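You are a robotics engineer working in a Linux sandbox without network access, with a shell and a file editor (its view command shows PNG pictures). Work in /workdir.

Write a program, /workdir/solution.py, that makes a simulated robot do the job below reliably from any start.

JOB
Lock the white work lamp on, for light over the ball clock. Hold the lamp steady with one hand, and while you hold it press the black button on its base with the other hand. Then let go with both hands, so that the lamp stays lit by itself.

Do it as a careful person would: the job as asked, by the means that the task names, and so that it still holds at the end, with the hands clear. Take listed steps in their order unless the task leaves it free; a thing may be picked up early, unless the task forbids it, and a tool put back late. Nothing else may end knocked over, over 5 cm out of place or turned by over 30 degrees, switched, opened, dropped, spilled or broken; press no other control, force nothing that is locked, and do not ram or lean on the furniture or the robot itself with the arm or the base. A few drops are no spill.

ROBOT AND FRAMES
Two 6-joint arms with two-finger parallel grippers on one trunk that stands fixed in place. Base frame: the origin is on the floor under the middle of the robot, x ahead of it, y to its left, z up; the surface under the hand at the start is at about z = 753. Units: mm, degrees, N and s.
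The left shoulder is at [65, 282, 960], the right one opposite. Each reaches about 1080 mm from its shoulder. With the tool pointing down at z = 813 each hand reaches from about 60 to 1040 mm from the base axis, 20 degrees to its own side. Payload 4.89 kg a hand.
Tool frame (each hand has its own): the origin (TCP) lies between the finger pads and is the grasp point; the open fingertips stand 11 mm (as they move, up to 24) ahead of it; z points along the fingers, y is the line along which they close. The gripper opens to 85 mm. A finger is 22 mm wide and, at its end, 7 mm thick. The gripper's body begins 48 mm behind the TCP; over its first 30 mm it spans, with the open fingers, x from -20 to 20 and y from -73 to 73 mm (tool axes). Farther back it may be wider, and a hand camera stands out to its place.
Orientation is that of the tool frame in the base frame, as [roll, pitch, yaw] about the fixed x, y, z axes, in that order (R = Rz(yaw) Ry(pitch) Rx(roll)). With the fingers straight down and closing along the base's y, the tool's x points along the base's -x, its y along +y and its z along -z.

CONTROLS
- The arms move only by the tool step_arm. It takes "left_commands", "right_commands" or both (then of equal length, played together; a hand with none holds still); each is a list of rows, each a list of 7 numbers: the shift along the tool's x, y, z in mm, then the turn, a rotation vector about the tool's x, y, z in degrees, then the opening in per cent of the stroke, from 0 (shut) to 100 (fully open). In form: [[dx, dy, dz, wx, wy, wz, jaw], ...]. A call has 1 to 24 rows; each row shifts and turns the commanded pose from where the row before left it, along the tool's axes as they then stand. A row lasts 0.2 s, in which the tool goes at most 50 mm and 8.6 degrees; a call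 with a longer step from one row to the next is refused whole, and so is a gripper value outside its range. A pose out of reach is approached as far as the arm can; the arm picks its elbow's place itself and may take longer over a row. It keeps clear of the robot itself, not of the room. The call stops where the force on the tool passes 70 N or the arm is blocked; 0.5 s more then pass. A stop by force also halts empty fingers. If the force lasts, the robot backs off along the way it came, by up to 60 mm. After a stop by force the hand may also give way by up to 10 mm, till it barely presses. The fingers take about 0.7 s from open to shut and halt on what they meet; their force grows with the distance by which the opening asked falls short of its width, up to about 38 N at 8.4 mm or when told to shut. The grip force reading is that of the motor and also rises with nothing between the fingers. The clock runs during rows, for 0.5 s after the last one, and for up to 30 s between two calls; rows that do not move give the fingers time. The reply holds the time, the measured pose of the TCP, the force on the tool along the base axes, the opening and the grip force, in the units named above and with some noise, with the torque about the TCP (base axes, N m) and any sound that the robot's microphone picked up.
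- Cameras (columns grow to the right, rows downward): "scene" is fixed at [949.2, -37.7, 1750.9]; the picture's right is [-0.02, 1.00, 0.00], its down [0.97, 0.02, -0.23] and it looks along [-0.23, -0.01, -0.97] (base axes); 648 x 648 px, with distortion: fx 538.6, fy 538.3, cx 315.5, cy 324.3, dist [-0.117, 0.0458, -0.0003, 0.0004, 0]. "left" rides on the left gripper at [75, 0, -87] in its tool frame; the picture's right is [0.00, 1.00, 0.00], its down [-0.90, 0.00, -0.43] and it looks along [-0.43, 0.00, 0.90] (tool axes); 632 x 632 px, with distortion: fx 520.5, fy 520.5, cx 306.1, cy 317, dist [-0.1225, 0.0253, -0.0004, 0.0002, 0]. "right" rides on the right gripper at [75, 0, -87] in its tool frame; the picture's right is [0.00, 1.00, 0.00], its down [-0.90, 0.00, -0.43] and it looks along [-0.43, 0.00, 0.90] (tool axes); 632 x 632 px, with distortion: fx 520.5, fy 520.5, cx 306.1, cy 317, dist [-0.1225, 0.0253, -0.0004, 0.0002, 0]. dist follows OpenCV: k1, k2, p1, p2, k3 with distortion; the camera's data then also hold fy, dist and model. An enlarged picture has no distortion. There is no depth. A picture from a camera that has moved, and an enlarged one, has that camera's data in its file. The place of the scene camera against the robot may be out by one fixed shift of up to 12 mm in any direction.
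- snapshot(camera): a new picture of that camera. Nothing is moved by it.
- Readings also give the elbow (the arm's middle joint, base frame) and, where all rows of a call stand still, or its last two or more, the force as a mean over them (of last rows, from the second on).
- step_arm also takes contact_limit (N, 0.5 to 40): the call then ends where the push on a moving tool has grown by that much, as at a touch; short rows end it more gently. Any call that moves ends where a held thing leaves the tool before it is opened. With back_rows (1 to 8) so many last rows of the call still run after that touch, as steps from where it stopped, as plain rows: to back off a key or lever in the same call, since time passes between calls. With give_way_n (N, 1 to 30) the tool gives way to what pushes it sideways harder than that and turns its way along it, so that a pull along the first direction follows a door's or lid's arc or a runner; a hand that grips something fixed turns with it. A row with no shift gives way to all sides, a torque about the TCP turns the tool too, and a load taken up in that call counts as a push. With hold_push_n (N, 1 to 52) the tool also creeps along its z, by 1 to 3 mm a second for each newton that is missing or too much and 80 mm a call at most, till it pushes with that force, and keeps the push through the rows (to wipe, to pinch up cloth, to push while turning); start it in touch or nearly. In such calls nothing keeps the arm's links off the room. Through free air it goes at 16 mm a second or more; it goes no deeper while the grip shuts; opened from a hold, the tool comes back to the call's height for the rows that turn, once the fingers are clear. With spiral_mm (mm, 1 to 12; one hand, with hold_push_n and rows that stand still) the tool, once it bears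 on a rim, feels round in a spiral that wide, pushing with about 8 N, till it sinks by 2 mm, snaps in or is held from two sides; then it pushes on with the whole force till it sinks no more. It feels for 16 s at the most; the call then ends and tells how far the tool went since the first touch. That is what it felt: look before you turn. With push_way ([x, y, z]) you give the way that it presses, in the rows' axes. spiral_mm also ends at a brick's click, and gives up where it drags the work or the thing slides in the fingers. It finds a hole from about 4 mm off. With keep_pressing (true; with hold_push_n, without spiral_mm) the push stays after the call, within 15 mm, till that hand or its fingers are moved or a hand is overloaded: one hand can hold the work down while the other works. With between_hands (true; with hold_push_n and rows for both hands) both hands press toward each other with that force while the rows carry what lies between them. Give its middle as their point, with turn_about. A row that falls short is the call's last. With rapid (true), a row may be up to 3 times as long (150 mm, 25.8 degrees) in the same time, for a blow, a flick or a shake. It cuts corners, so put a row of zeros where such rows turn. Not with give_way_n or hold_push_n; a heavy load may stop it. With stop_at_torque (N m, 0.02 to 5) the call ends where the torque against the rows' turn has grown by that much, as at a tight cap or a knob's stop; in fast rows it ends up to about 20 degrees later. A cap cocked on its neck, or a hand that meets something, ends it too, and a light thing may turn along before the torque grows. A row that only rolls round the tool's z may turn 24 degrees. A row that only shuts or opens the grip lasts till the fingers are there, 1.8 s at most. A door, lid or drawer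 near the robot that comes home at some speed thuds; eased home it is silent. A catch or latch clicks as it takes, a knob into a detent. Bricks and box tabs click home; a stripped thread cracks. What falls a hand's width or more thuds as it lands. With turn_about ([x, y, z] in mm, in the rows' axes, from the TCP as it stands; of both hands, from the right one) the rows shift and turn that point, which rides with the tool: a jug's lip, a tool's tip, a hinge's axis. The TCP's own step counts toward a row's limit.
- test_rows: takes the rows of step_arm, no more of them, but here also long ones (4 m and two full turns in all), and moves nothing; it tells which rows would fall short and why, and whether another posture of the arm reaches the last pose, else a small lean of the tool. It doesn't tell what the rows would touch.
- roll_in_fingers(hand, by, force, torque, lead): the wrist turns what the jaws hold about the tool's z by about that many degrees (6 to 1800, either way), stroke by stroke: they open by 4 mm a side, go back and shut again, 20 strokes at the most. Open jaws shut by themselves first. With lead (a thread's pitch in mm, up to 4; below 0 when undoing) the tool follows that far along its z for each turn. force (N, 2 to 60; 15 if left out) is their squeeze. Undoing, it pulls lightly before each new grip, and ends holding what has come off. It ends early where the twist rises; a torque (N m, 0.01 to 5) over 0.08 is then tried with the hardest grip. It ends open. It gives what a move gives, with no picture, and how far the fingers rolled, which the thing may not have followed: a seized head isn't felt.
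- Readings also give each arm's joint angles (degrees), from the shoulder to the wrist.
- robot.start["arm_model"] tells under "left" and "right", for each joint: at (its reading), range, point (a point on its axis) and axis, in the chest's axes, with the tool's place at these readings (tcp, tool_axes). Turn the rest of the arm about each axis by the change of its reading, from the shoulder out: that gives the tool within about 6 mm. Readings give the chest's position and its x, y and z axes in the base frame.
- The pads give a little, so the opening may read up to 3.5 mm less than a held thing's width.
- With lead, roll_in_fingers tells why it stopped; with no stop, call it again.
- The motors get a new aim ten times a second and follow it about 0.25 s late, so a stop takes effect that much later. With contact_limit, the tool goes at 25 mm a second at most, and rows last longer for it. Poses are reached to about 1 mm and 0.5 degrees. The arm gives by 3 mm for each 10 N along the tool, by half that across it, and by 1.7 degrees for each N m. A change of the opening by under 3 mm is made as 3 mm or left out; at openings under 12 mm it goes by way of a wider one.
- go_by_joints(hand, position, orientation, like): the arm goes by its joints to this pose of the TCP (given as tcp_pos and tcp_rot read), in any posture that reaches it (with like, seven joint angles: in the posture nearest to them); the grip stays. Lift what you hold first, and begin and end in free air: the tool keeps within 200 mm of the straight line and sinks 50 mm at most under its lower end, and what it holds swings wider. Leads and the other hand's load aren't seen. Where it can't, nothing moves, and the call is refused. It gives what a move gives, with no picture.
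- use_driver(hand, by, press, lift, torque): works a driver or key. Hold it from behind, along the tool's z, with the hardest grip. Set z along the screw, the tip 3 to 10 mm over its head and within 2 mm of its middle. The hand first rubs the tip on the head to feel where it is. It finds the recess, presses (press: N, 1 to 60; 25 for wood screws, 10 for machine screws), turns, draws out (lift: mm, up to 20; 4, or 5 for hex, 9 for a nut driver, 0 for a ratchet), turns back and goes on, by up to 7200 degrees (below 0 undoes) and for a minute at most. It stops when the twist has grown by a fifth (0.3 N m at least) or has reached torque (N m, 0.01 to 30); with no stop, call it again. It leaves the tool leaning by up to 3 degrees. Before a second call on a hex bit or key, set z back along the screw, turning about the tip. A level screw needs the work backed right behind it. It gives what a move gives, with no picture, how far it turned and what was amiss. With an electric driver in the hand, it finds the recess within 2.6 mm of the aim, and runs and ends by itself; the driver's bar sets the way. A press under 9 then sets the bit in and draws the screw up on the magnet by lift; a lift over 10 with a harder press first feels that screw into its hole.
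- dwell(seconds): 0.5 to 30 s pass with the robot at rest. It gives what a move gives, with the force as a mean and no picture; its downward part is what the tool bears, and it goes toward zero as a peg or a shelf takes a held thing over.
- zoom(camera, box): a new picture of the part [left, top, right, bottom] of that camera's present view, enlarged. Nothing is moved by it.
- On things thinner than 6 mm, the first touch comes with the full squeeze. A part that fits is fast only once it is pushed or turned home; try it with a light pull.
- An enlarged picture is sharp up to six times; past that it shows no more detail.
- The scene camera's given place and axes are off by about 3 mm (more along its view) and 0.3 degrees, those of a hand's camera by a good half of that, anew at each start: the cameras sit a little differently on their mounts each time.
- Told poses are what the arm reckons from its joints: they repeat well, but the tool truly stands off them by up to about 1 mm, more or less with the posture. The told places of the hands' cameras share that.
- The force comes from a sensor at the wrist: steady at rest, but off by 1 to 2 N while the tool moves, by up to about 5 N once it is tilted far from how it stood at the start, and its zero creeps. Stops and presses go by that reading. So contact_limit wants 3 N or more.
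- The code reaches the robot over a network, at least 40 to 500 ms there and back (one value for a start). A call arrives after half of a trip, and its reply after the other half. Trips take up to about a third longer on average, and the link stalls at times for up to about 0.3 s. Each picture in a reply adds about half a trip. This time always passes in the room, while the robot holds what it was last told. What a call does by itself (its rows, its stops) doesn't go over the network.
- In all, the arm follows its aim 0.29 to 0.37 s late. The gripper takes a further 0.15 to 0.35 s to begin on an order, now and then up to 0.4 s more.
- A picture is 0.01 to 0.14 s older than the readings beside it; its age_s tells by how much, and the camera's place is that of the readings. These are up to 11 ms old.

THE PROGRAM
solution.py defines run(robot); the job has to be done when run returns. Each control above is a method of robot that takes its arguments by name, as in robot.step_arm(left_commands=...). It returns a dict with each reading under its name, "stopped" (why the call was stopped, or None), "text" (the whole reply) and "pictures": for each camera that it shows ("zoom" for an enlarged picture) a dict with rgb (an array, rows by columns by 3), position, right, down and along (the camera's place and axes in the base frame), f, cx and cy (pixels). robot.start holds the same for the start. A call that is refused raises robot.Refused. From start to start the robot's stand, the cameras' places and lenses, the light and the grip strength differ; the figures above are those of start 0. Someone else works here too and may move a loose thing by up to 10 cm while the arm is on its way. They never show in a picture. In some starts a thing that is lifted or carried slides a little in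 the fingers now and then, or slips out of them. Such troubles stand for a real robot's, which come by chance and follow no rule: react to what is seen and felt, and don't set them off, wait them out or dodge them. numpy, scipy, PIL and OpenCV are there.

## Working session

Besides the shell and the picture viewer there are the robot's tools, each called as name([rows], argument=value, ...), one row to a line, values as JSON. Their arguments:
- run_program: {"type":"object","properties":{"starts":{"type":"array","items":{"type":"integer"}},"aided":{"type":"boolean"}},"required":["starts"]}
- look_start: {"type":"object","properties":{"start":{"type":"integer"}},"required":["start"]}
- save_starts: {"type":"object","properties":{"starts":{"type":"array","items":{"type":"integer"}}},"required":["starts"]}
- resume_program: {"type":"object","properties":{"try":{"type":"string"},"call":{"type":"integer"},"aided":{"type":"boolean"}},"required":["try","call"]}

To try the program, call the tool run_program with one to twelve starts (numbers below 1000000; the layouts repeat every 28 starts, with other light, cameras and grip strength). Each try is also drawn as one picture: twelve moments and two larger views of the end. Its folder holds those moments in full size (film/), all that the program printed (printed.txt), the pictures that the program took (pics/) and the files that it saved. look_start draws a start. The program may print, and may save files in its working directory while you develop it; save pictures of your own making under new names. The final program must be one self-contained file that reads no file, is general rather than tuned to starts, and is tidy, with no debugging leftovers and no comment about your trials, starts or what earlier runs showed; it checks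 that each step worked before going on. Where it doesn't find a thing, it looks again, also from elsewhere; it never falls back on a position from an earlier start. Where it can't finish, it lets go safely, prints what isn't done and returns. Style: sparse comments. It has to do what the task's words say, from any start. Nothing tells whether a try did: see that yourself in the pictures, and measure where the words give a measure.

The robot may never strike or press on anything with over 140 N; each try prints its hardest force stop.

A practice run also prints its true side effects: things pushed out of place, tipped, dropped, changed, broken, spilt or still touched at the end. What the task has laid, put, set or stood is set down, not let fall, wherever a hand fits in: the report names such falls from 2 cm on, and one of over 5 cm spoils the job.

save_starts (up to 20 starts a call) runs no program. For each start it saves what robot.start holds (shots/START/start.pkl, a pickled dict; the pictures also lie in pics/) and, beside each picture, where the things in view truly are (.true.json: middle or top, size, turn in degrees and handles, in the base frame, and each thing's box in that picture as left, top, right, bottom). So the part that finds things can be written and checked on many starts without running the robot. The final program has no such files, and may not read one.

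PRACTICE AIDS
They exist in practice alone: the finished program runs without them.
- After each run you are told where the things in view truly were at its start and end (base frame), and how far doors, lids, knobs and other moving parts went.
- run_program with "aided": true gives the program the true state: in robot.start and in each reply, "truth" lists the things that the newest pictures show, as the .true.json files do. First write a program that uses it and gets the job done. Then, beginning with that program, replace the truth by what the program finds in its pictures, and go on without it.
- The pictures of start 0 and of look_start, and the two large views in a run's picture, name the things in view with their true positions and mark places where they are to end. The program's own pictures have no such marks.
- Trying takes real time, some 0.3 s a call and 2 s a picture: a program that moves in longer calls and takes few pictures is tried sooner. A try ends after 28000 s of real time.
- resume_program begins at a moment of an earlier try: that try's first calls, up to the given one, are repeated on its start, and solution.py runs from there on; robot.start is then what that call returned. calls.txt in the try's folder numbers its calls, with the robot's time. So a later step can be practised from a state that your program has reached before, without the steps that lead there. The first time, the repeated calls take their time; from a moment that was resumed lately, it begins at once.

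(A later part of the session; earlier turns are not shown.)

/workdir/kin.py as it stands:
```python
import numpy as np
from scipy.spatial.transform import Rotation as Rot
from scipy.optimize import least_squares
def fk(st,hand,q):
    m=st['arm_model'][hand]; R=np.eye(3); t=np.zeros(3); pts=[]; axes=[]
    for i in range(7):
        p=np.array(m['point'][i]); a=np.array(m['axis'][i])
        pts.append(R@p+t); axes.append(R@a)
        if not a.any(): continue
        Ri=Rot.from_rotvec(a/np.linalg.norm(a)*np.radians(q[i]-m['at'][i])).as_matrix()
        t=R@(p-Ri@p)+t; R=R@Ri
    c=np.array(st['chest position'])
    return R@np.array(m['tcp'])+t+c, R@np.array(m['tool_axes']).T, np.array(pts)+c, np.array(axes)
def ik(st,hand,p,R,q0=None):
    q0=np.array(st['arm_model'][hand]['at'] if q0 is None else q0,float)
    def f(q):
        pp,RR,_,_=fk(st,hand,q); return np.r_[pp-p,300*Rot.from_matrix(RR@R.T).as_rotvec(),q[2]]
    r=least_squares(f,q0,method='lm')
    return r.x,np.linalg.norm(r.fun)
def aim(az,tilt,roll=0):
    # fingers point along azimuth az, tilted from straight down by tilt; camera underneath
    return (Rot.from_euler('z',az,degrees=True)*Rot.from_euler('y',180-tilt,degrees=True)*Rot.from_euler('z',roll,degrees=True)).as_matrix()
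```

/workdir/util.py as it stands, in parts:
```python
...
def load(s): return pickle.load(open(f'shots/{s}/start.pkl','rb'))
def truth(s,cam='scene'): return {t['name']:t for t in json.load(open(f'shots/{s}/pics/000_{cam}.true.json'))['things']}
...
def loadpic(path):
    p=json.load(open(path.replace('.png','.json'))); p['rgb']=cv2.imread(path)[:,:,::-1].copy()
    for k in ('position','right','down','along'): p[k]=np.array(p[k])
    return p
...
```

View /workdir/v/a.png

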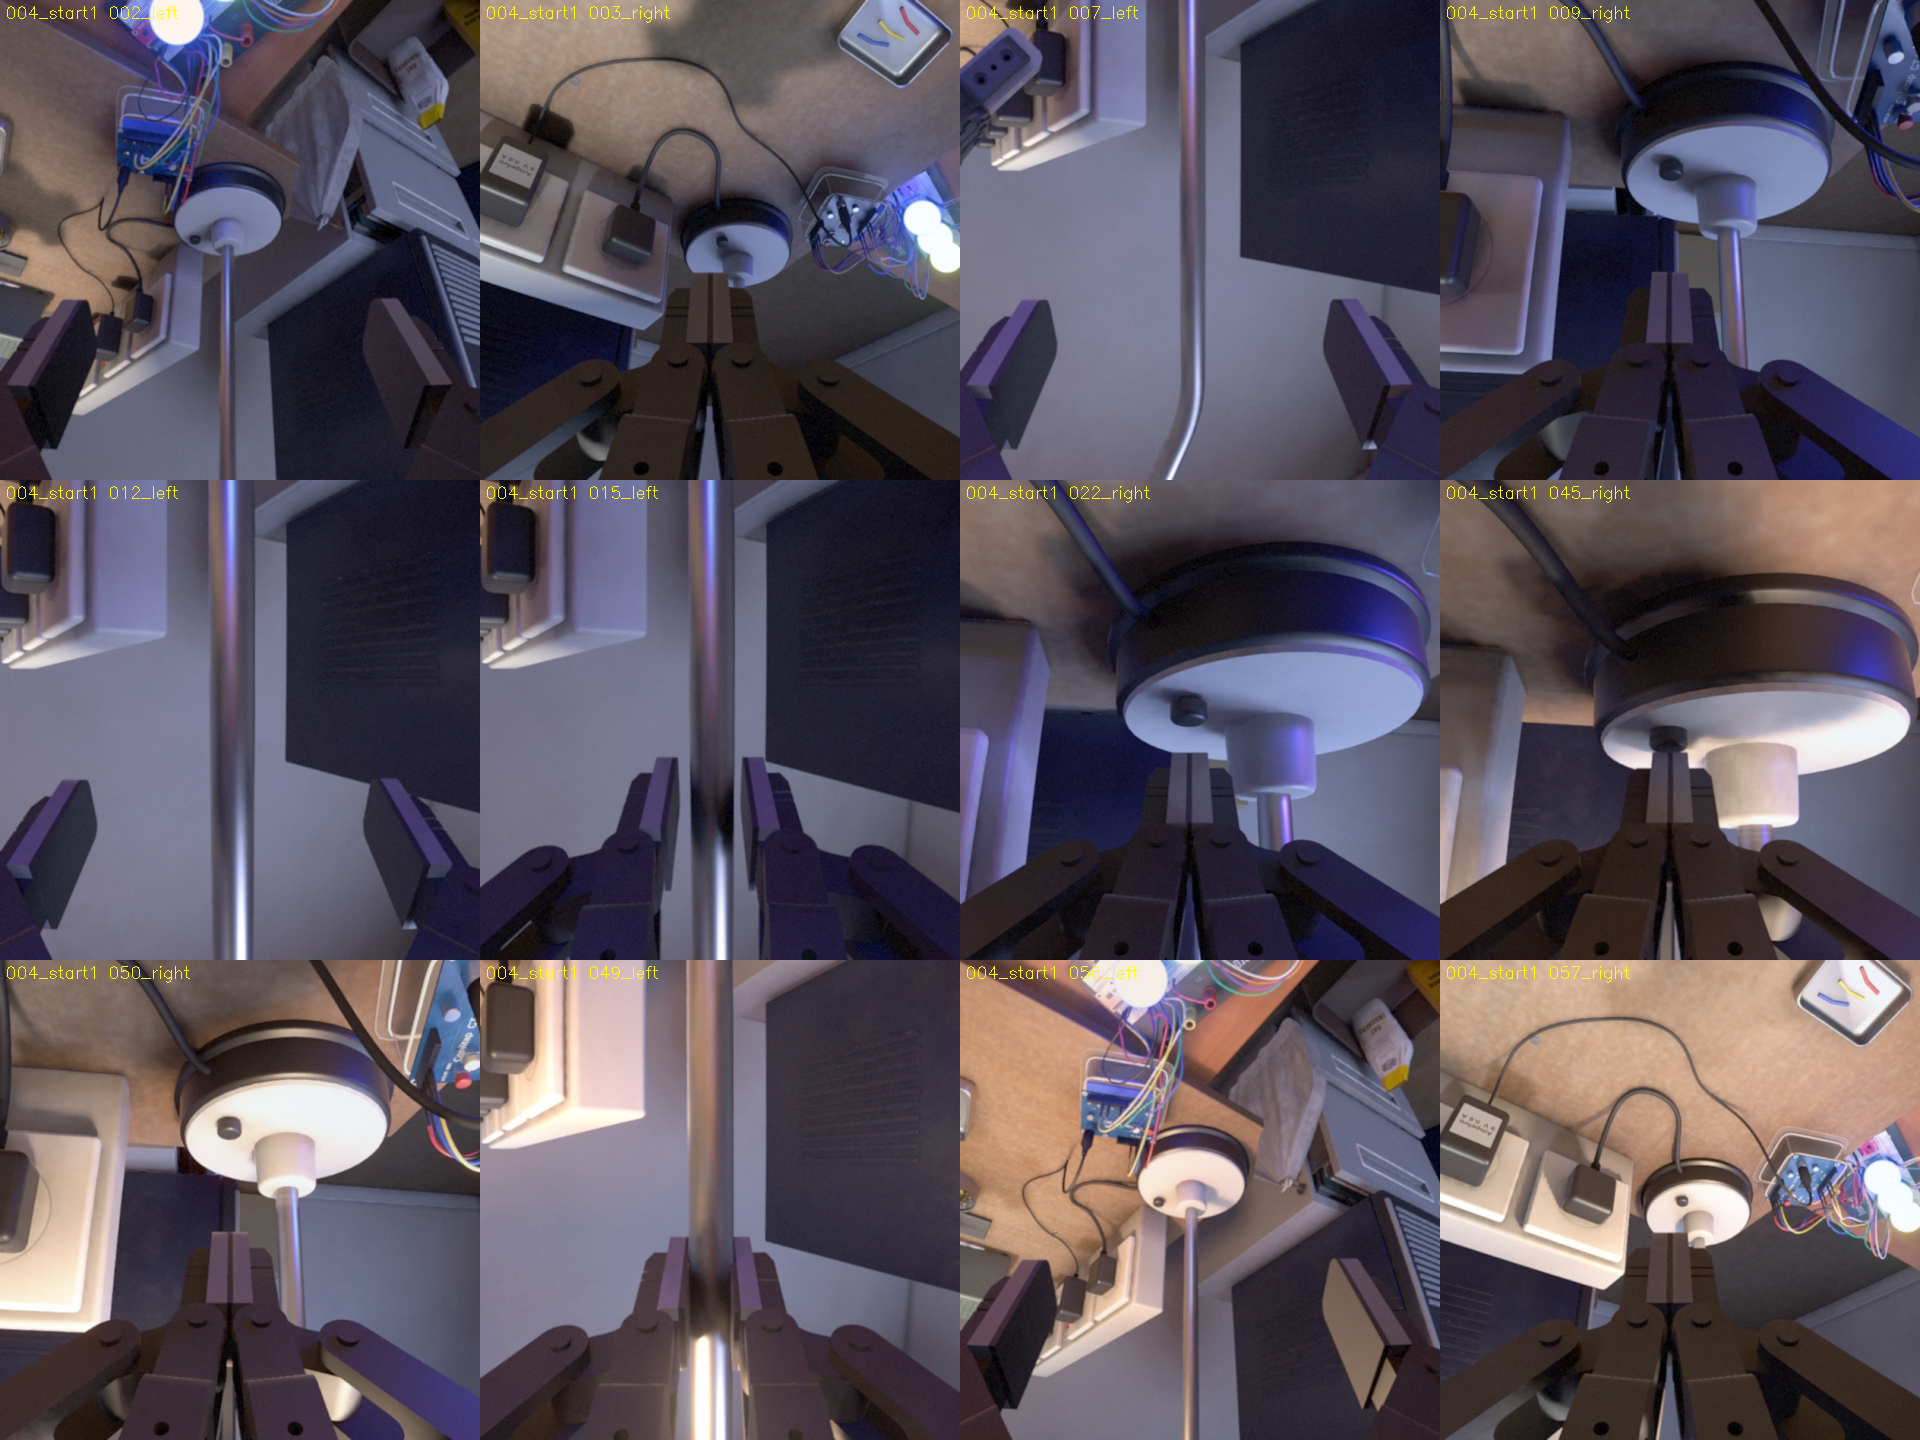

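```bash
cd /workdir; cp solution.py explore2.py; cat > solution.py <<'E'
"""Lock the work lamp on: the left hand holds its stem while the right presses its button."""
from dataclasses import dataclass

import cv2
import numpy as np
from scipy.optimize import least_squares
from scipy.spatial.transform import Rotation

BENCH_Z = 753.0
BENCH_MIDDLE = (800.0, 0.0)
BENCH_REACH = 450.0

# The lamp's shape (mm, degrees), about the middle of the white plate that tops its base.
# At yaw 0 the shade hangs toward the robot.
PLATE_HEIGHT = 30.0
PLATE_RADIUS = 57.5
PLATE_THICKNESS = 2.5
BUTTON_OFFSET = 41.2
BUTTON_BEARING = -119.0
BUTTON_RADIUS = 5.5
BUTTON_HEIGHT = 10.0
SHADE_OFFSET = 161.0
SHADE_HEIGHT = 300.0
SHADE_RADIUS = 50.0
STEM_WIDTHS = (9.0, 18.0)
GRIP_HEIGHT = 170.0

HANDS = ("left", "right")
OPEN, SHUT = 100.0, 0.0
UP = np.array([0.0, 0.0, 1.0])
PAD_MIDDLE = np.array([0.0, 0.0, 5.0])
TIP_EDGE = np.array([9.0, 0.0, 23.0])  # lowest edge of the shut, slanted fingers

# Heading and tilt of each hand's way in; a further one is tried where one is blocked.
GRIP_WAYS = ((-55, 70), (-45, 66), (-65, 66))
PRESS_WAYS = ((10, 44), (20, 44), (3, 42))
TOUCH_N = 6.0
PRESS_N = (6.0, 8.0, 11.0)
LIT_RATIO = 1.35


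class Trouble(Exception):
    """A step did not work."""


@dataclass
class Lamp:
    middle: np.ndarray
    yaw: float

    @property
    def turn(self):
        """The turn of the hands' ways: square to the bench while the shade leaves room."""
        return self.yaw - np.clip(self.yaw, -6.0, 6.0)

    @property
    def button(self):
        return self.middle + BUTTON_OFFSET * level(self.yaw + BUTTON_BEARING) + BUTTON_HEIGHT * UP

    def along(self, offset):
        return Rotation.from_euler("z", self.turn, degrees=True).apply(offset)

    def aim(self, heading, tilt):
        return aim(heading + self.turn, tilt)


def level(degrees):
    angle = np.radians(degrees)
    return np.stack([np.cos(angle), np.sin(angle), np.zeros_like(angle)], axis=-1)


def wrap(degrees):
    return (degrees + 180.0) % 360.0 - 180.0


def aim(heading, tilt):
    """Fingers tilted from straight down toward the heading, with the camera underneath."""
    return Rotation.from_euler("ZY", [heading, 180.0 - tilt], degrees=True).as_matrix()


# ---------------------------------------------------------------- seeing

def project(picture, points):
    """Pixels of points in the base frame; far off the picture for those out of view."""
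    rays = points - np.asarray(picture["position"])
    depth = np.maximum(rays @ np.asarray(picture["along"]), 1e-3)
    x = rays @ np.asarray(picture["right"]) / depth
    y = rays @ np.asarray(picture["down"]) / depth
    k1, k2, p1, p2, k3 = picture.get("dist", np.zeros(5))
    r2 = np.minimum(x * x + y * y, 2.0)
    gain = 1 + r2 * (k1 + r2 * (k2 + r2 * k3))
    u = x * gain + 2 * p1 * x * y + p2 * (r2 + 2 * x * x)
    v = y * gain + p1 * (r2 + 2 * y * y) + 2 * p2 * x * y
    pixels = np.stack([picture["cx"] + picture["f"] * u,
                       picture["cy"] + picture.get("fy", picture["f"]) * v], axis=-1)
    return np.clip(pixels, -1e4, 1e4).astype(np.float32)


def log_grey(picture):
    grey = np.asarray(picture["rgb"], np.float32).mean(axis=2)
    return np.log(cv2.GaussianBlur(grey, (0, 0), 0.8) + 12.0)


def sample(image, pixels):
    return cv2.remap(image, pixels, None, cv2.INTER_LINEAR,
                     borderMode=cv2.BORDER_CONSTANT, borderValue=float("nan"))


class TopView:
    """A picture's edges, laid out on a level square about a point."""
    CELL = 2.0

    def __init__(self, picture, middle, reach):
        steps = np.arange(-reach, reach + 1, self.CELL)
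        self.points = middle + np.stack([*np.meshgrid(steps, steps), np.zeros((steps.size,) * 2)], -1)
        grey = sample(log_grey(picture), project(picture, self.points))
        self.slope = [np.nan_to_num(cv2.Sobel(grey, cv2.CV_32F, *axis) / 8) for axis in ((1, 0), (0, 1))]

    def ring_mean(self, field, radius, weight):
        half = int(radius / self.CELL) + 3
        x, y = np.meshgrid(*[np.arange(-half, half + 1)] * 2)
        ring = np.exp(-(np.hypot(x, y) - radius / self.CELL) ** 2 / 1.2)
        return cv2.filter2D(field, -1, ring * weight(np.arctan2(y, x)) / ring.sum(),
                            borderType=cv2.BORDER_CONSTANT)

    def light_discs(self, radius):
        """How well a light disc with a dark border fits at each cell, up to 1."""
        x, y = self.slope
        size = np.hypot(x, y) + 0.06
        return -self.ring_mean(x / size, radius, np.cos) - self.ring_mean(y / size, radius, np.sin)

    def circles(self, radius):
        """How well a round outline of either contrast fits at each cell, up to 1."""
        x, y = self.slope
        size = x * x + y * y + 0.02 ** 2
        return (self.ring_mean((x * x - y * y) / size, radius, lambda a: np.cos(2 * a))
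                + self.ring_mean(2 * x * y / size, radius, lambda a: np.sin(2 * a)))


def peaks(score, count):
    rows, columns = np.nonzero(score == cv2.dilate(score, np.ones((15, 15), np.uint8)))
    best = np.argsort(-score[rows, columns])[:count]
    return list(zip(rows[best], columns[best]))


def find_from_above(picture):
    """The lamp, roughly, as a white plate with a round shade at the neck's distance."""
    middle = np.array([*BENCH_MIDDLE, BENCH_Z + PLATE_HEIGHT])
    low = TopView(picture, middle, BENCH_REACH)
    high = TopView(picture, middle + SHADE_HEIGHT * UP, BENCH_REACH)
    plates, shades = low.light_discs(PLATE_RADIUS), high.circles(SHADE_RADIUS)
    best, lamp = 0.75, None
    for cell in peaks(plates, 6):
        offsets = (low.points[cell] - high.points)[..., :2]
        fits = np.where(abs(np.linalg.norm(offsets, axis=-1) - SHADE_OFFSET) < 10, shades, -1)
        shade = np.unravel_index(fits.argmax(), fits.shape)
        if plates[cell] > 0.25 and plates[cell] + fits[shade] > best:
            best = plates[cell] + fits[shade]
            lamp = Lamp(low.points[cell], np.degrees(np.arctan2(*offsets[shade][::-1])))
    return lamp


def rim_points(picture, middle, reach):
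    """Where the plate's outline lies in a picture, and how far each point is below its top."""
    outward = level(np.arange(0.0, 360.0, 3.0))
    toward = np.asarray(picture["position"]) - middle
    below = np.where(outward @ toward > PLATE_RADIUS, PLATE_THICKNESS, 0.0)
    radii = PLATE_RADIUS + np.arange(-reach - 1, reach + 1.01, 0.25)
    points = middle + outward[:, None] * radii[None, :, None] - below[:, None, None] * UP
    grey = sample(log_grey(picture), project(picture, points))
    drop = np.nan_to_num(grey[:, :-8] - grey[:, 8:])
    clear = drop.max(axis=1) > 0.12
    return points[np.arange(len(points)), drop.argmax(axis=1) + 4][clear], below[clear]


def fit_plate(pictures, guess):
    """The plate's middle, and the share of its outline that the pictures bear out."""
    middle = guess
    for reach in (7.0, 4.0, 3.0):
        rims = [rim_points(picture, middle, reach) for picture in pictures]

        def misses(trial):
            parts = [[(trial[2] - guess[2]) / 5.0]]
            for picture, (points, below) in zip(pictures, rims):
                eye = np.asarray(picture["position"])
                rays = points - eye
                hits = eye + rays * ((trial[2] - below - eye[2]) / rays[:, 2])[:, None]
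                parts.append(np.linalg.norm((hits - trial)[:, :2], axis=1) - PLATE_RADIUS)
            return np.concatenate(parts)

        middle = least_squares(misses, middle, loss="cauchy", f_scale=1.0).x
    return middle, np.sum(abs(misses(middle)[1:]) < 1.5) / (120 * len(pictures))


def find_button(pictures, middle):
    """The bearing of the darkest button-sized spot on the plate, and its contrast."""
    bearings = np.arange(-180.0, 180.0, 0.5)
    body = middle + BUTTON_OFFSET * level(bearings) + BUTTON_HEIGHT / 2 * UP
    contrast = np.zeros(len(bearings))
    for picture in pictures:
        grey = log_grey(picture)
        view = body - np.asarray(picture["position"])
        view /= np.linalg.norm(view, axis=1, keepdims=True)
        side = np.cross(view, UP)
        side /= np.linalg.norm(side, axis=1, keepdims=True)
        tall = BUTTON_RADIUS * abs(view[:, 2:]) + BUTTON_HEIGHT / 2 * np.sqrt(1 - view[:, 2:] ** 2)
        spokes = level(np.arange(0.0, 360.0, 15.0))
        outline = (spokes[None, :, :1] * BUTTON_RADIUS * side[:, None]
                   + spokes[None, :, 1:2] * (tall * np.cross(side, view))[:, None])
        inner, outer = (sample(grey, project(picture, body[:, None] + k * outline)) for k in (0.7, 1.3))
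        steps = np.sort(np.nan_to_num(outer - inner), axis=1)
        contrast += steps[:, :18].mean(axis=1) / len(pictures)
    contrast = np.convolve(np.pad(contrast, 4, mode="wrap"), np.ones(9) / 9, mode="valid")
    return bearings[contrast.argmax()], contrast.max()


def find_from_hands(pictures, guess, reach):
    """The lamp, exactly, from the plate and the button in the hands' pictures."""
    views = [TopView(picture, guess, reach + PLATE_RADIUS + 10) for picture in pictures]
    plates = sum(cv2.dilate(view.light_discs(PLATE_RADIUS), np.ones((3, 3), np.uint8)) for view in views)
    for cell in peaks(cv2.GaussianBlur(plates, (0, 0), 1.0), 3):
        middle, share = fit_plate(pictures, views[0].points[cell])
        if share < 0.45 or abs(middle[2] - guess[2]) > 15:
            continue
        bearing, contrast = find_button(pictures, middle)
        if contrast > 0.12:
            return Lamp(middle, wrap(bearing - BUTTON_BEARING))
    return None


def plate_light(picture, lamp):
    """How bright the plate is in red, which the lamp's warm light raises most."""
    points = lamp.middle + level(np.arange(0.0, 360.0, 6.0))[:, None] * np.array([[30.0], [40.0], [50.0]])
    red = np.ascontiguousarray(picture["rgb"][..., 0], np.float32)
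    return float(np.nanmedian(sample(red, project(picture, points))))


# ---------------------------------------------------------------- moving

class Arms:
    """Straight moves of the hands, with a trail by which each can leave the way it came."""

    def __init__(self, robot):
        self.robot = robot
        self.reading = robot.start
        self.jaw = dict.fromkeys(HANDS, OPEN)
        self.trail = {hand: [] for hand in HANDS}

    def pose(self, hand):
        turn = Rotation.from_euler("xyz", self.reading[hand + "_tcp_rot"], degrees=True)
        return np.array(self.reading[hand + "_tcp_pos"], float), turn.as_matrix()

    def picture(self, camera):
        return self.robot.snapshot(camera=camera)["pictures"][camera]

    def play(self, hand, rows, **options):
        """Runs the rows; False if they were stopped."""
        rows = [[*map(float, row), self.jaw[hand]] for row in rows]
        for first in range(0, len(rows), 24):
            self.reading = self.robot.step_arm(**{hand + "_commands": rows[first:first + 24]}, **options)
            if self.reading["stopped"]:
                return False
        return True

    def set_jaw(self, hand, opening):
        self.jaw[hand] = opening
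        self.play(hand, np.zeros((5, 6)))

    def move(self, hand, position, axes, careful=False):
        """Goes straight to a pose; False if the hand touched something or fell short."""
        for _ in range(2):
            start, start_axes = self.pose(hand)
            shift = position - start
            turn = Rotation.from_matrix(start_axes.T @ axes).as_rotvec(degrees=True)
            if np.linalg.norm(shift) < 1.2 and np.linalg.norm(turn) < 1.0:
                return True
            count = int(max(np.linalg.norm(shift) / (10 if careful else 25), np.linalg.norm(turn) / 5)) + 1
            rows = [np.r_[Rotation.from_rotvec(-turn * i / count, degrees=True).apply(start_axes.T @ shift),
                          turn] / count for i in range(count)]
            if not self.play(hand, rows, **({"contact_limit": TOUCH_N} if careful else {})):
                return False
        return np.linalg.norm(position - self.pose(hand)[0]) < 3.0

    def advance(self, hand, position, axes, careful=False):
        self.trail[hand].append(self.pose(hand))
        if not self.move(hand, position, axes, careful):
            raise Trouble(f"the {hand} hand's way was blocked ({self.reading['stopped'] or 'out of reach'})")

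    def withdraw(self, hand, keep=0):
        while len(self.trail[hand]) > keep:
            if not self.move(hand, *self.trail[hand][-1]):
                raise Trouble(f"the {hand} hand's way back is blocked")
            self.trail[hand].pop()


# ---------------------------------------------------------------- the job

class Job:
    def __init__(self, robot):
        self.robot = robot
        self.arms = Arms(robot)
        self.lamp = None
        self.unlit = None

    def search(self):
        for _ in range(2):
            lamp = find_from_above(self.arms.picture("scene"))
            if lamp:
                return lamp
        for heading in (25, 5, 45):
            for hand, side in zip(HANDS, (1, -1)):
                self.arms.advance(hand, np.array([470.0, 270.0 * side, 1080.0]), aim(-side * heading, 30))
            pictures = [self.arms.picture(hand) for hand in HANDS]
            middle = np.array([*BENCH_MIDDLE, BENCH_Z + PLATE_HEIGHT])
            for some in (pictures, pictures[:1], pictures[1:]):
                lamp = find_from_hands(some, middle, BENCH_REACH)
                if lamp:
                    return lamp
            lamp = find_from_above(self.arms.picture("scene"))
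            if lamp:
                return lamp
        raise Trouble("the lamp was not found")

    def survey(self, rough):
        """Brings both hands' cameras over the base, and measures the lamp from both sides."""
        for lift in (0, 40, -25):
            self.arms.advance("left", rough.middle + rough.along([-130, 200, 230 + lift]), rough.aim(-57, 28))
            self.arms.advance("right", rough.middle + rough.along([-190, -180, 220 + lift]), rough.aim(42, 28))
            pictures = [self.arms.picture(hand) for hand in HANDS]
            lamp = find_from_hands(pictures, rough.middle, 130)
            if lamp and np.linalg.norm(lamp.middle - rough.middle) < 35:
                self.lamp = lamp
                return pictures[1]
            rough = lamp or find_from_above(self.arms.picture("scene")) or rough
        raise Trouble("the lamp's base and button were not made out")

    def look(self):
        """The lamp as the right hand's camera sees it now, with that picture."""
        for _ in range(3):
            picture = self.arms.picture("right")
            lamp = find_from_hands([picture], self.lamp.middle, 40)
            if lamp:
                return lamp, picture
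        raise Trouble("the lamp is no longer where it was seen")

    def confirm_place(self, seen):
        lamp, _ = self.look()
        if np.linalg.norm(lamp.middle - seen.middle) > 5 or abs(wrap(lamp.yaw - seen.yaw)) > 8:
            raise Trouble("the lamp has been moved")

    def take_stem(self, way):
        arms, lamp = self.arms, self.lamp
        seen, _ = self.look()
        axes = lamp.aim(*way)
        grip = lamp.middle + GRIP_HEIGHT * UP - axes @ PAD_MIDDLE
        for distance, careful in ((200, False), (70, True), (0, True)):
            arms.advance("left", grip - distance * axes[:, 2], axes, careful)
            self.confirm_place(seen)
        arms.set_jaw("left", 28.0)
        arms.set_jaw("left", SHUT)
        self.confirm_hold()

    def confirm_hold(self):
        width, force = self.arms.reading["left_gripper_width"], self.arms.reading["left_grasp_force"]
        if not (STEM_WIDTHS[0] < width < STEM_WIDTHS[1] and force > 10):
            raise Trouble("the left hand does not hold the stem")

    def push(self, force):
        """Presses straight down till the push has grown by the force, and lifts off."""
        down = np.r_[self.arms.pose("right")[1].T @ -UP, 0, 0, 0]
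        self.arms.play("right", [4 * down] + [1.2 * down] * 17 + [-5 * down] * 3,
                       contact_limit=force, back_rows=3)
        print("press:", self.arms.reading["stopped"], self.arms.reading.get("heard"))

    def press_button(self, way):
        arms = self.arms
        keep = len(arms.trail["right"])
        axes = self.lamp.aim(*way)
        ready = self.lamp.button - axes @ TIP_EDGE - 80 * axes[:, 2] + 10 * UP
        arms.set_jaw("right", SHUT)
        arms.advance("right", ready - 35 * axes[:, 2] + self.lamp.along([0, -80, -5]), axes)
        arms.advance("right", ready, axes, careful=True)
        lamp, picture = self.look()
        darkest = plate_light(picture, lamp)
        for force in PRESS_N:
            arms.advance("right", lamp.button - axes @ TIP_EDGE + 10 * UP, axes, careful=True)
            self.confirm_hold()
            self.push(force)
            arms.withdraw("right", keep + 2)
            light = plate_light(arms.picture("right"), lamp)
            print("light", darkest, light, lamp, self.lamp)
            if light > LIT_RATIO * darkest:
                return
            darkest = min(darkest, light)
            lamp, _ = self.look()
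        raise Trouble("the button did not light the lamp")

    def let_go(self, keep):
        self.arms.withdraw("right", keep["right"])
        if self.arms.jaw["left"] != OPEN:
            self.arms.set_jaw("left", 40.0)
            self.arms.set_jaw("left", OPEN)
        self.arms.withdraw("left", keep["left"])
        if self.arms.jaw["right"] != OPEN:
            self.arms.set_jaw("right", OPEN)

    def is_lit(self, picture):
        light = plate_light(picture, self.lamp)
        self.unlit = min(light, self.unlit or light)
        print("lit?", self.unlit, light)
        return light > LIT_RATIO * self.unlit

    def attempt(self, number):
        if self.is_lit(self.survey(self.search())):
            return
        keep = {hand: len(self.arms.trail[hand]) for hand in HANDS}
        self.take_stem(GRIP_WAYS[number % len(GRIP_WAYS)])
        self.press_button(PRESS_WAYS[number % len(PRESS_WAYS)])
        self.let_go(keep)
        self.robot.dwell(seconds=1.5)
        if not self.is_lit(self.arms.picture("right")):
            raise Trouble("the lamp did not stay lit")


def run(robot):
    job = Job(robot)
    for number in range(4):
        try:
            job.attempt(number)
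            lit = True
        except (Trouble, robot.Refused) as trouble:
            print(f"Attempt {number + 1}: {trouble}.")
            lit = False
        try:
            job.let_go(dict.fromkeys(HANDS, 0))
        except (Trouble, robot.Refused) as trouble:
            job.arms.set_jaw("left", OPEN)
            print(f"Not done: {trouble}; the lamp is {'lit' if lit else 'not known to be lit'}.")
            return
        if lit:
            print("Done: the lamp stays lit by itself and both hands are clear.")
            return
    print("Not done: the lamp is not locked on. Both hands are clear.")
E
cat > tscene.py <<'E'
from util import *
import solution as S, sys, time, os
for s in sorted(int(x) for x in os.listdir('shots')):
    p=load(s)['pictures']['scene']; B=np.array(truth(s)['work lamp']['centre'])+[73,0,783-955]
    t=time.time(); l=S.find_from_above(p); t=time.time()-t
    m=np.array([*S.BENCH_MIDDLE,783.]); low=S.TopView(p,m,450); pl=low.light_discs(57.5); sh=S.TopView(p,m+[0,0,300],450).circles(50)
    print(s,None if l is None else ((l.middle-B).round(),round(l.yaw,1)),'plates',[round(float(pl[c]),2) for c in S.peaks(pl,3)],'shades',[round(float(sh[c]),2) for c in S.peaks(sh,3)],round(t,2))
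E
python tscene.py
python - <<'E'
from util import *
import solution as S
from kin import aim
print(np.abs(aim(30,40)-S.aim(30,40)).max())
for d,B,sets in [('runs/003_start0/pics/',[893,9,783.],[['003_right'],['008_right']]),('runs/004_start1/pics/',[993,9,783.],[['002_left'],['003_right'],['002_left','003_right'],['009_right'],['018_right'],['050_right'],['056_left','057_right']])]:
    for ns in sets:
        P=[loadpic(d+n+'.png') for n in ns]; B=np.array(B)
        l=S.find_from_hands(P,B+[40,-30,0],130)
        print(ns,l and ((l.middle-B).round(1),l.yaw,(l.button-B-[-20,-36,10]).round(1),S.fit_plate(P,l.middle)[1].round(2),S.find_button(P,l.middle)[1].round(2),S.plate_light(P[-1],l)))
E
```

```text
0 (array([-3., -1.,  0.]), np.float64(-0.7)) plates [0.77, 0.36, 0.33] shades [0.61, 0.55, 0.54] 0.79
1 (array([ 3., -1.,  0.]), np.float64(0.0)) plates [0.63, 0.37, 0.31] shades [0.64, 0.62, 0.46] 0.49
2 (array([-3., -1.,  0.]), np.float64(0.0)) plates [0.78, 0.28, 0.28] shades [0.6, 0.48, 0.41] 0.37
3 (array([ 1., -5.,  0.]), np.float64(-1.4)) plates [0.76, 0.34, 0.32] shades [0.62, 0.55, 0.47] 0.3
4 (array([3., 3., 0.]), np.float64(-0.7)) plates [0.66, 0.31, 0.31] shades [0.62, 0.55, 0.51] 0.32
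5 (array([7., 5., 0.]), np.float64(0.0)) plates [0.79, 0.36, 0.28] shades [0.64, 0.46, 0.42] 0.35
6 (array([7., 9., 0.]), np.float64(-0.7)) plates [0.78, 0.42, 0.4] shades [0.94, 0.77, 0.44] 0.36
7 (array([-5., -1.,  0.]), np.float64(-0.7)) plates [0.72, 0.36, 0.34] shades [0.71, 0.56, 0.53] 0.31
8 (array([ 3., -5.,  0.]), np.float64(-0.7)) plates [0.78, 0.29, 0.28] shades [0.5, 0.45, 0.42] 0.31
9 (array([1., 3., 0.]), np.float64(-0.7)) plates [0.68, 0.34, 0.31] shades [0.62, 0.44, 0.43] 0.31
10 (array([-1., -7.,  0.]), np.float64(-0.7)) plates [0.78, 0.33, 0.29] shades [0.65, 0.51, 0.44] 0.3
11 (array([-1.,  3.,  0.]), np.float64(0.0)) plates [0.73, 0.33, 0.32] shades [0.6, 0.58, 0.54] 0.3
12 (array([-3.,  5.,  0.]), np.float64(-0.7)) plates [0.78, 0.32, 0.29] shades [0.64, 0.45, 0.42] 0.32
13 (array([-3.,  3.,  0.]), np.float64(-0.7)) plates [0.78, 0.35, 0.31] shades [0.68, 0.59, 0.5] 0.36
14 (array([-1., -7.,  0.]), np.float64(-1.4)) plates [0.76, 0.3, 0.3] shades [0.61, 0.55, 0.44] 0.37
15 (array([1., 1., 0.]), np.float64(0.0)) plates [0.63, 0.32, 0.28] shades [0.63, 0.48, 0.47] 0.32
16 (array([-3.,  5.,  0.]), np.float64(0.0)) plates [0.77, 0.27, 0.27] shades [0.57, 0.51, 0.43] 0.31
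17 (array([5., 1., 0.]), np.float64(0.0)) plates [0.74, 0.34, 0.31] shades [0.52, 0.48, 0.43] 0.3
18 (array([-3., -5.,  0.]), np.float64(-1.4)) plates [0.77, 0.35, 0.32] shades [0.68, 0.57, 0.46] 0.31
19 (array([-1.,  1.,  0.]), np.float64(97.1)) plates [0.8, 0.36, 0.32] shades [0.69, 0.47, 0.45] 0.31
20 (array([3., 3., 0.]), np.float64(-1.5)) plates [0.58, 0.3, 0.3] shades [0.5, 0.48, 0.46] 0.34
21 (array([11., -1.,  0.]), np.float64(0.7)) plates [0.62, 0.28, 0.28] shades [0.45, 0.44, 0.43] 0.4
22 (array([ 7., -7.,  0.]), np.float64(-1.4)) plates [0.76, 0.31, 0.31] shades [0.71, 0.51, 0.44] 0.31
23 (array([-1., -1.,  0.]), np.float64(-0.7)) plates [0.61, 0.39, 0.33] shades [0.69, 0.64, 0.47] 0.32
24 (array([-1.,  1.,  0.]), np.float64(0.0)) plates [0.78, 0.34, 0.34] shades [0.69, 0.63, 0.4] 0.31
25 (array([3., 1., 0.]), np.float64(1.4)) plates [0.8, 0.37, 0.28] shades [0.88, 0.73, 0.6] 0.31
26 (array([1., 3., 0.]), np.float64(0.0)) plates [0.79, 0.28, 0.28] shades [0.59, 0.5, 0.41] 0.32
27 (array([ 5., -7.,  0.]), np.float64(-1.4)) plates [0.77, 0.32, 0.32] shades [0.59, 0.55, 0.48] 0.3
28 (array([1., 3., 0.]), np.float64(-1.4)) plates [0.7, 0.3, 0.3] shades [0.53, 0.49, 0.45] 0.31
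29 (array([3., 1., 0.]), np.float64(0.0)) plates [0.78, 0.32, 0.31] shades [0.69, 0.48, 0.42] 0.31
30 (array([-5., -1.,  0.]), np.float64(-1.5)) plates [0.78, 0.32, 0.29] shades [0.72, 0.49, 0.42] 0.31
31 (array([3., 1., 0.]), np.float64(-1.4)) plates [0.74, 0.33, 0.32] shades [0.65, 0.53, 0.5] 0.31
32 (array([-3.,  3.,  0.]), np.float64(-0.7)) plates [0.77, 0.3, 0.27] shades [0.66, 0.63, 0.51] 0.33
33 (array([ 3., -5.,  0.]), np.float64(-1.4)) plates [0.77, 0.31, 0.3] shades [0.62, 0.6, 0.52] 0.33
34 (array([-3.,  1.,  0.]), np.float64(0.0)) plates [0.76, 0.35, 0.31] shades [0.6, 0.56, 0.48] 0.31
35 (array([ 1., -7.,  0.]), np.float64(-1.4)) plates [0.75, 0.37, 0.32] shades [0.65, 0.54, 0.46] 0.5
36 (array([3., 1., 0.]), np.float64(0.0)) plates [0.78, 0.45, 0.33] shades [0.79, 0.57, 0.52] 0.38
37 (array([-1., -1.,  0.]), np.float64(-0.7)) plates [0.76, 0.32, 0.3] shades [0.65, 0.59, 0.46] 0.32
38 (array([-5.,  1.,  0.]), np.float64(-0.7)) plates [0.74, 0.33, 0.29] shades [0.61, 0.49, 0.49] 0.31
39 (array([3., 1., 0.]), np.float64(0.0)) plates [0.79, 0.31, 0.3] shades [0.56, 0.46, 0.45] 0.31
3.3306690738754696e-16
['003_right'] (array([ 0.7, -2.2,  1.8]), np.float64(0.5), array([ 1. , -2.4,  1.8]), np.float64(0.82), np.float64(0.3), 91.123046875)
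['008_right'] (array([ 0.5, -2.3,  1.2]), np.float64(1.0), array([ 1.2, -2.7,  1.2]), np.float64(0.75), np.float64(0.25), 109.21337890625)
['002_left'] (array([-1.9,  2.2,  4.3]), np.float64(-0.5), array([-2.2,  2.3,  4.3]), np.float64(0.94), np.float64(0.65), 81.82421875)
['003_right'] (array([-3.3, -4.5,  0.8]), np.float64(0.5), array([-2.9, -4.7,  0.8]), np.float64(0.68), np.float64(0.47), 74.03515625)
['002_left', '003_right'] (array([ 0.5, -2.8, -0.6]), np.float64(-0.5), array([ 0.2, -2.7, -0.6]), np.float64(0.6), np.float64(0.52), 73.712890625)
['009_right'] (array([-2.1, -2.3, -1. ]), np.float64(-1.0), array([-2.7, -2. , -1. ]), np.float64(0.64), np.float64(0.79), 84.330078125)
['018_right'] (array([-1.9, -2.4, -1. ]), np.float64(-1.0), array([-2.5, -2.1, -1. ]), np.float64(0.64), np.float64(0.79), 89.828125)
['050_right'] (array([-2.5, -2.8, -0.6]), np.float64(-1.5), array([-3.4, -2.3, -0.6]), np.float64(0.88), np.float64(1.07), 230.92578125)
['056_left', '057_right'] (array([-0.5, -2.9, -0.6]), np.float64(0.0), array([-0.4, -2.9, -0.6]), np.float64(0.54), np.float64(0.71), 244.421875)
```

```bash
cd /workdir; python - <<'E'
s=open('solution.py').read()
a=s.index('def find_from_above'); b=s.index('def plate_light')
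new='''def rim_points(picture, middle, reach):
    """Where the plate's outline lies in a picture, and how far each point is below its top."""
    outward = level(np.arange(RIM_POINTS) * 360.0 / RIM_POINTS)
    toward = np.asarray(picture["position"]) - middle
    below = np.where(outward @ toward > PLATE_RADIUS, PLATE_THICKNESS, 0.0)
    radii = PLATE_RADIUS + np.arange(-reach - 1, reach + 1.01, 0.25)
    points = middle + outward[:, None] * radii[None, :, None] - below[:, None, None] * UP
    grey = sample(log_grey(picture), project(picture, points))
    drop = np.nan_to_num(grey[:, :-8] - grey[:, 8:])
    clear = drop.max(axis=1) > 0.12
    return points[np.arange(RIM_POINTS), drop.argmax(axis=1) + 4][clear], below[clear]


def fit_plate(picture, guess):
    """The plate's middle, and the share of its outline that the picture bears out."""
    eye = np.asarray(picture["position"])

    def misses(trial, points, below):
        hits = eye + (points - eye) * ((trial[2] - below - eye[2]) / (points[:, 2] - eye[2]))[:, None]
        return np.r_[(trial[2] - guess[2]) / 5, np.linalg.norm((hits - trial)[:, :2], axis=1) - PLATE_RADIUS]

    middle = guess
    for reach in (7.0, 4.0, 3.0):
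        rim = rim_points(picture, middle, reach)
        middle = least_squares(misses, middle, args=rim, loss="cauchy").x
    return middle, np.sum(abs(misses(middle, *rim)[1:]) < 1.5) / RIM_POINTS


def button_fit(picture, middle):
    """For each of YAWS, how much darker than its surround the button's place is."""
    body = middle + BUTTON_OFFSET * level(YAWS + BUTTON_BEARING) + BUTTON_HEIGHT / 2 * UP
    view = body - np.asarray(picture["position"])
    view /= np.linalg.norm(view, axis=1, keepdims=True)
    side = np.cross(view, UP)
    slant = np.linalg.norm(side, axis=1, keepdims=True) + 1e-9
    side /= slant
    wide = BUTTON_RADIUS * side
    tall = (BUTTON_RADIUS * abs(view[:, 2:]) + BUTTON_HEIGHT / 2 * slant) * np.cross(side, view)
    spokes = level(np.arange(0.0, 360.0, 15.0))
    outline = spokes[None, :, :1] * wide[:, None] + spokes[None, :, 1:2] * tall[:, None]
    grey = log_grey(picture)
    inner, outer = (sample(grey, project(picture, body[:, None] + k * outline)) for k in (0.7, 1.3))
    weakest = np.sort(np.nan_to_num(outer - inner), axis=1)[:, :18].mean(axis=1)
    return uniform_filter1d(weakest, 9, mode="wrap")


def head_fit(picture, middle):
    """For each of YAWS, how well the outlines of the shade and the neck are borne out."""
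    view = TopView(picture, middle + SHADE_HEIGHT * UP, SHADE_OFFSET + SHADE_RADIUS + 20)
    shades = cv2.dilate(view.circles(SHADE_RADIUS), np.ones((5, 5), np.uint8))
    back = -level(YAWS)
    columns, rows = np.rint(len(shades) // 2 + back[:, :2] * SHADE_OFFSET / view.CELL).astype(int).T
    knots = np.array(NECK)
    out, up = np.concatenate([np.linspace(a, b, 10) for a, b in zip(knots, knots[1:])]).T
    neck = middle + back[:, None] * out[:, None] + up[:, None] * UP
    side = np.cross(np.gradient(neck, axis=1), neck - np.asarray(picture["position"]))
    side /= np.linalg.norm(side, axis=2, keepdims=True) + 1e-9
    grey = log_grey(picture)
    across = [sample(grey, project(picture, neck + (k * STEM_RADIUS + d) * side))
              for k in (-1, 1) for d in (-2, 2)]
    edges = np.nan_to_num(np.tanh(abs(np.array([across[0] - across[1], across[2] - across[3]])) / 0.2))
    return shades[rows, columns] + maximum_filter1d(edges.min(axis=0).mean(axis=1), 7, mode="wrap")


def find_from_above(picture):
    """The lamp, roughly: a white plate with a button, under a neck and a round shade."""
    view = TopView(picture, np.array([*BENCH_MIDDLE, BENCH_Z + PLATE_HEIGHT]), BENCH_REACH)
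    plates = view.light_discs(PLATE_RADIUS)
    best, lamp = 1.2, None
    for cell in peaks(plates, 4):
        middle = view.points[cell]
        fits = plates[cell] + head_fit(picture, middle) + button_fit(picture, middle)
        if plates[cell] > 0.3 and fits.max() > best:
            best, lamp = fits.max(), Lamp(middle, YAWS[fits.argmax()])
    return lamp


def find_from_hand(picture, guess, reach):
    """The lamp, exactly, from the plate and the button in a hand's picture."""
    view = TopView(picture, guess, reach + PLATE_RADIUS + 10)
    for cell in peaks(cv2.GaussianBlur(view.light_discs(PLATE_RADIUS), (0, 0), 1.0), 3):
        middle, share = fit_plate(picture, view.points[cell])
        if share > 0.45 and abs(middle[2] - guess[2]) < 15:
            fits = button_fit(picture, middle)
            if fits.max() > 0.12:
                return Lamp(middle, YAWS[fits.argmax()])
    return None


def cross_bearings(pictures, lamps):
    """The lamp where two cameras' lines of sight cross; range is what each knows least."""
    eyes = np.array([picture["position"] for picture in pictures], float)
    rays = np.array([lamp.middle for lamp in lamps]) - eyes
    lengths = np.linalg.solve(np.c_[rays[0, :2], -rays[1, :2]], (eyes[1] - eyes[0])[:2])
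    yaw = lamps[0].yaw + wrap(lamps[1].yaw - lamps[0].yaw) / 2
    return Lamp((eyes + rays * lengths[:, None]).mean(axis=0), yaw)


'''
s=s[:a]+new+s[b:]
s=s.replace("from scipy.optimize","from scipy.ndimage import maximum_filter1d, uniform_filter1d\nfrom scipy.optimize")
s=s.replace("STEM_WIDTHS = (9.0, 18.0)\n","STEM_RADIUS = 7.0\nNECK = ((3, 275), (43, 340), (78, 364), (130, 363))  # out from the stem, up from the plate\n")
s=s.replace('HANDS = (','YAWS = np.arange(-180.0, 180.0, 0.5)\nRIM_POINTS = 120\n\nHANDS = (')
s=s.replace("if not (STEM_WIDTHS[0] < width < STEM_WIDTHS[1] and force > 10):","if abs(width - 2 * STEM_RADIUS) > 5 or force < 10:")
s=s.replace('''            pictures = [self.arms.picture(hand) for hand in HANDS]
            middle = np.array([*BENCH_MIDDLE, BENCH_Z + PLATE_HEIGHT])
            for some in (pictures, pictures[:1], pictures[1:]):
                lamp = find_from_hands(some, middle, BENCH_REACH)
''','''            middle = np.array([*BENCH_MIDDLE, BENCH_Z + PLATE_HEIGHT])
            for hand in HANDS:
                lamp = find_from_hand(self.arms.picture(hand), middle, BENCH_REACH)
''')
s=s.replace('''            lamp = find_from_hands(pictures, rough.middle, 130)
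            if lamp and np.linalg.norm(lamp.middle - rough.middle) < 35:
                self.lamp = lamp
                return pictures[1]
            rough = lamp or find_from_above(self.arms.picture("scene")) or rough
''','''            left, right = (find_from_hand(picture, rough.middle, 130) for picture in pictures)
            if (left and right and left.agrees(right, 20, 10) and right.agrees(rough, 35, 15)):
                self.lamp = cross_bearings(pictures, (left, right))
                return pictures[1]
            rough = right or left or find_from_above(self.arms.picture("scene")) or rough
''')
s=s.replace("find_from_hands([picture], self.lamp.middle, 40)","find_from_hand(picture, self.lamp.middle, 40)")
s=s.replace('''        lamp, _ = self.look()
        if np.linalg.norm(lamp.middle - seen.middle) > 5 or abs(wrap(lamp.yaw - seen.yaw)) > 8:
''','''        if not self.look()[0].agrees(seen, 5, 8):
''')
s=s.replace('''    def along(self, offset):''','''    def agrees(self, other, mm, degrees):
        return np.linalg.norm(self.middle - other.middle) < mm and abs(wrap(self.yaw - other.yaw)) < degrees

    def along(self, offset):''')
open('solution.py','w').write(s)
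E
cat > tscene.py <<'E'
from util import *
import solution as S, sys, time, os
for s in sorted(int(x) for x in os.listdir('shots')):
    if s<int(sys.argv[1]): continue
    p=load(s)['pictures']['scene']; B=np.array(truth(s)['work lamp']['centre'])+[73,0,783-955]
    t=time.time(); l=S.find_from_above(p); t=time.time()-t
    m=np.array([*S.BENCH_MIDDLE,783.]); low=S.TopView(p,m,450); pl=low.light_discs(57.5); c=S.peaks(pl,4)
    h=S.head_fit(p,low.points[c[0]]); b=S.button_fit(p,low.points[c[0]]); ok=abs(S.YAWS)<5; bad=abs(S.YAWS)>15
    other=max((pl[k]+S.head_fit(p,low.points[k])+S.button_fit(p,low.points[k])).max() for k in c[1:])
    print(s,None if l is None else ((l.middle-B).round().tolist(),float(l.yaw)),'plate %.2f head %.2f/%.2f button %.2f/%.2f total %.2f/%.2f other %.2f t %.1f'%(pl[c[0]],h[ok].max(),h[bad].max(),b[ok].max(),b[bad].max(),pl[c[0]]+(h+b)[ok].max(),pl[c[0]]+(h+b)[bad].max(),other,t))
E
python tscene.py 0
```

```text
0 ([-3.0, -1.0, 0.0], 0.5) plate 0.77 head 1.17/0.58 button 0.39/0.13 total 2.33/1.34 other 1.30 t 0.5
1 ([3.0, -1.0, 0.0], 2.0) plate 0.63 head 1.29/0.77 button 0.20/0.09 total 2.09/1.30 other 1.17 t 0.4
2 ([-3.0, -1.0, 0.0], 0.0) plate 0.78 head 0.88/0.58 button 0.40/0.07 total 2.06/1.36 other 0.91 t 0.5
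3 ([1.0, -5.0, 0.0], 1.0) plate 0.76 head 1.37/0.59 button 0.52/0.06 total 2.60/1.34 other 0.98 t 0.6
4 ([3.0, 3.0, 0.0], 1.0) plate 0.66 head 1.31/0.76 button 0.49/0.18 total 2.46/1.39 other 0.94 t 0.6
5 ([7.0, 5.0, 0.0], 1.0) plate 0.79 head 1.12/0.82 button 0.36/0.13 total 2.26/1.59 other 1.00 t 0.6
6 ([7.0, 9.0, 0.0], 0.5) plate 0.78 head 0.82/0.57 button 0.34/0.10 total 1.94/1.32 other 1.01 t 0.4
7 ([-5.0, -1.0, 0.0], 1.5) plate 0.72 head 1.53/0.63 button 0.23/0.23 total 2.44/1.55 other 1.22 t 0.4
8 ([3.0, -5.0, 0.0], -2.0) plate 0.78 head 1.07/0.51 button 0.59/0.01 total 2.44/1.29 other 0.75 t 0.5
9 ([1.0, 3.0, 0.0], 1.0) plate 0.68 head 1.21/0.68 button 0.51/0.10 total 2.40/1.35 other 1.26 t 0.5
10 ([-1.0, -7.0, 0.0], -1.0) plate 0.78 head 1.02/0.57 button 0.53/0.07 total 2.33/1.35 other 1.06 t 0.5
11 ([-1.0, 3.0, 0.0], 0.5) plate 0.73 head 1.15/0.58 button 0.39/0.00 total 2.27/1.21 other 1.01 t 0.4
12 ([-3.0, 5.0, 0.0], 1.0) plate 0.78 head 0.96/0.62 button 0.39/0.06 total 2.12/1.40 other 0.92 t 0.5
13 ([-3.0, 3.0, 0.0], 1.5) plate 0.78 head 1.07/0.62 button 0.37/0.13 total 2.20/1.38 other 1.11 t 0.5
14 ([-1.0, -7.0, 0.0], -0.5) plate 0.76 head 1.31/0.61 button 0.49/0.03 total 2.57/1.36 other 1.36 t 0.5
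15 ([1.0, 1.0, 0.0], 1.5) plate 0.63 head 1.32/0.78 button 0.40/0.13 total 2.31/1.38 other 0.91 t 0.4
16 ([-3.0, 5.0, 0.0], 1.0) plate 0.77 head 1.10/0.63 button 0.62/0.06 total 2.48/1.39 other 1.03 t 0.4
17 ([5.0, 1.0, 0.0], -0.5) plate 0.74 head 1.16/0.63 button 0.29/0.22 total 2.20/1.26 other 1.13 t 0.4
18 ([-3.0, -5.0, 0.0], 0.0) plate 0.77 head 1.30/0.71 button 0.57/0.09 total 2.64/1.47 other 0.96 t 0.4
19 ([-1.0, 1.0, 0.0], 1.5) plate 0.80 head 1.11/0.72 button 0.34/0.09 total 2.24/1.51 other 0.97 t 0.4
20 ([3.0, 3.0, 0.0], 0.0) plate 0.58 head 1.21/0.63 button 0.46/0.13 total 2.25/1.19 other 1.08 t 0.4
21 ([11.0, -1.0, 0.0], -1.0) plate 0.62 head 1.05/0.70 button 0.48/0.08 total 2.15/1.32 other 1.11 t 0.4
22 ([7.0, -7.0, 0.0], -1.0) plate 0.76 head 1.10/0.56 button 0.37/0.10 total 2.23/1.32 other 0.95 t 0.4
23 ([-1.0, -1.0, 0.0], 1.5) plate 0.61 head 1.39/0.73 button 0.45/0.11 total 2.44/1.24 other 1.18 t 0.5
24 ([-1.0, 1.0, 0.0], 1.5) plate 0.78 head 1.25/0.76 button 0.54/0.05 total 2.54/1.53 other 0.93 t 0.4
25 ([3.0, 1.0, 0.0], 1.0) plate 0.80 head 1.16/0.57 button 0.58/0.07 total 2.53/1.37 other 0.89 t 0.4
26 ([1.0, 3.0, 0.0], 0.5) plate 0.79 head 0.97/0.55 button 0.23/0.09 total 1.99/1.32 other 0.94 t 0.5
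27 ([5.0, -7.0, 0.0], 1.0) plate 0.77 head 1.29/0.65 button 0.56/0.05 total 2.61/1.41 other 1.16 t 0.4
28 ([1.0, 3.0, 0.0], 0.5) plate 0.70 head 1.28/0.64 button 0.48/0.10 total 2.46/1.33 other 1.20 t 0.4
29 ([3.0, 1.0, 0.0], 1.5) plate 0.78 head 0.99/0.68 button 0.36/0.10 total 2.13/1.45 other 1.00 t 0.4
30 ([-5.0, -1.0, 0.0], 0.0) plate 0.78 head 0.72/0.66 button 0.41/0.09 total 1.89/1.43 other 0.91 t 0.5
31 ([3.0, 1.0, 0.0], 1.0) plate 0.74 head 1.15/0.61 button 0.44/0.19 total 2.33/1.31 other 1.10 t 0.4
32 ([-3.0, 3.0, 0.0], -0.5) plate 0.77 head 1.52/0.56 button 0.38/0.23 total 2.66/1.37 other 1.00 t 0.4
33 ([3.0, -5.0, 0.0], 0.5) plate 0.77 head 1.34/0.56 button 0.40/0.06 total 2.51/1.30 other 1.21 t 0.4
34 ([-3.0, 1.0, 0.0], -0.5) plate 0.76 head 1.13/0.59 button 0.41/0.17 total 2.30/1.35 other 1.01 t 0.4
35 ([1.0, -7.0, 0.0], 1.0) plate 0.75 head 1.45/0.61 button 0.30/0.06 total 2.46/1.36 other 1.05 t 0.5
36 ([3.0, 1.0, 0.0], 0.5) plate 0.78 head 1.19/0.67 button 0.50/0.03 total 2.47/1.39 other 0.83 t 0.4
37 ([-1.0, -1.0, 0.0], 0.0) plate 0.76 head 1.41/0.61 button 0.55/0.08 total 2.72/1.37 other 1.17 t 0.4
38 ([-5.0, 1.0, 0.0], 0.0) plate 0.74 head 1.11/0.55 button 0.50/0.20 total 2.36/1.27 other 0.98 t 0.4
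39 ([3.0, 1.0, 0.0], 1.0) plate 0.79 head 1.06/0.71 button 0.47/0.11 total 2.31/1.49 other 0.92 t 0.4
```

```bash
cd /workdir; sed -i 's/best, lamp = 1.2, None/best, lamp = 1.6, None/' solution.py; python -c "import solution"
```

```text
(no output)
```

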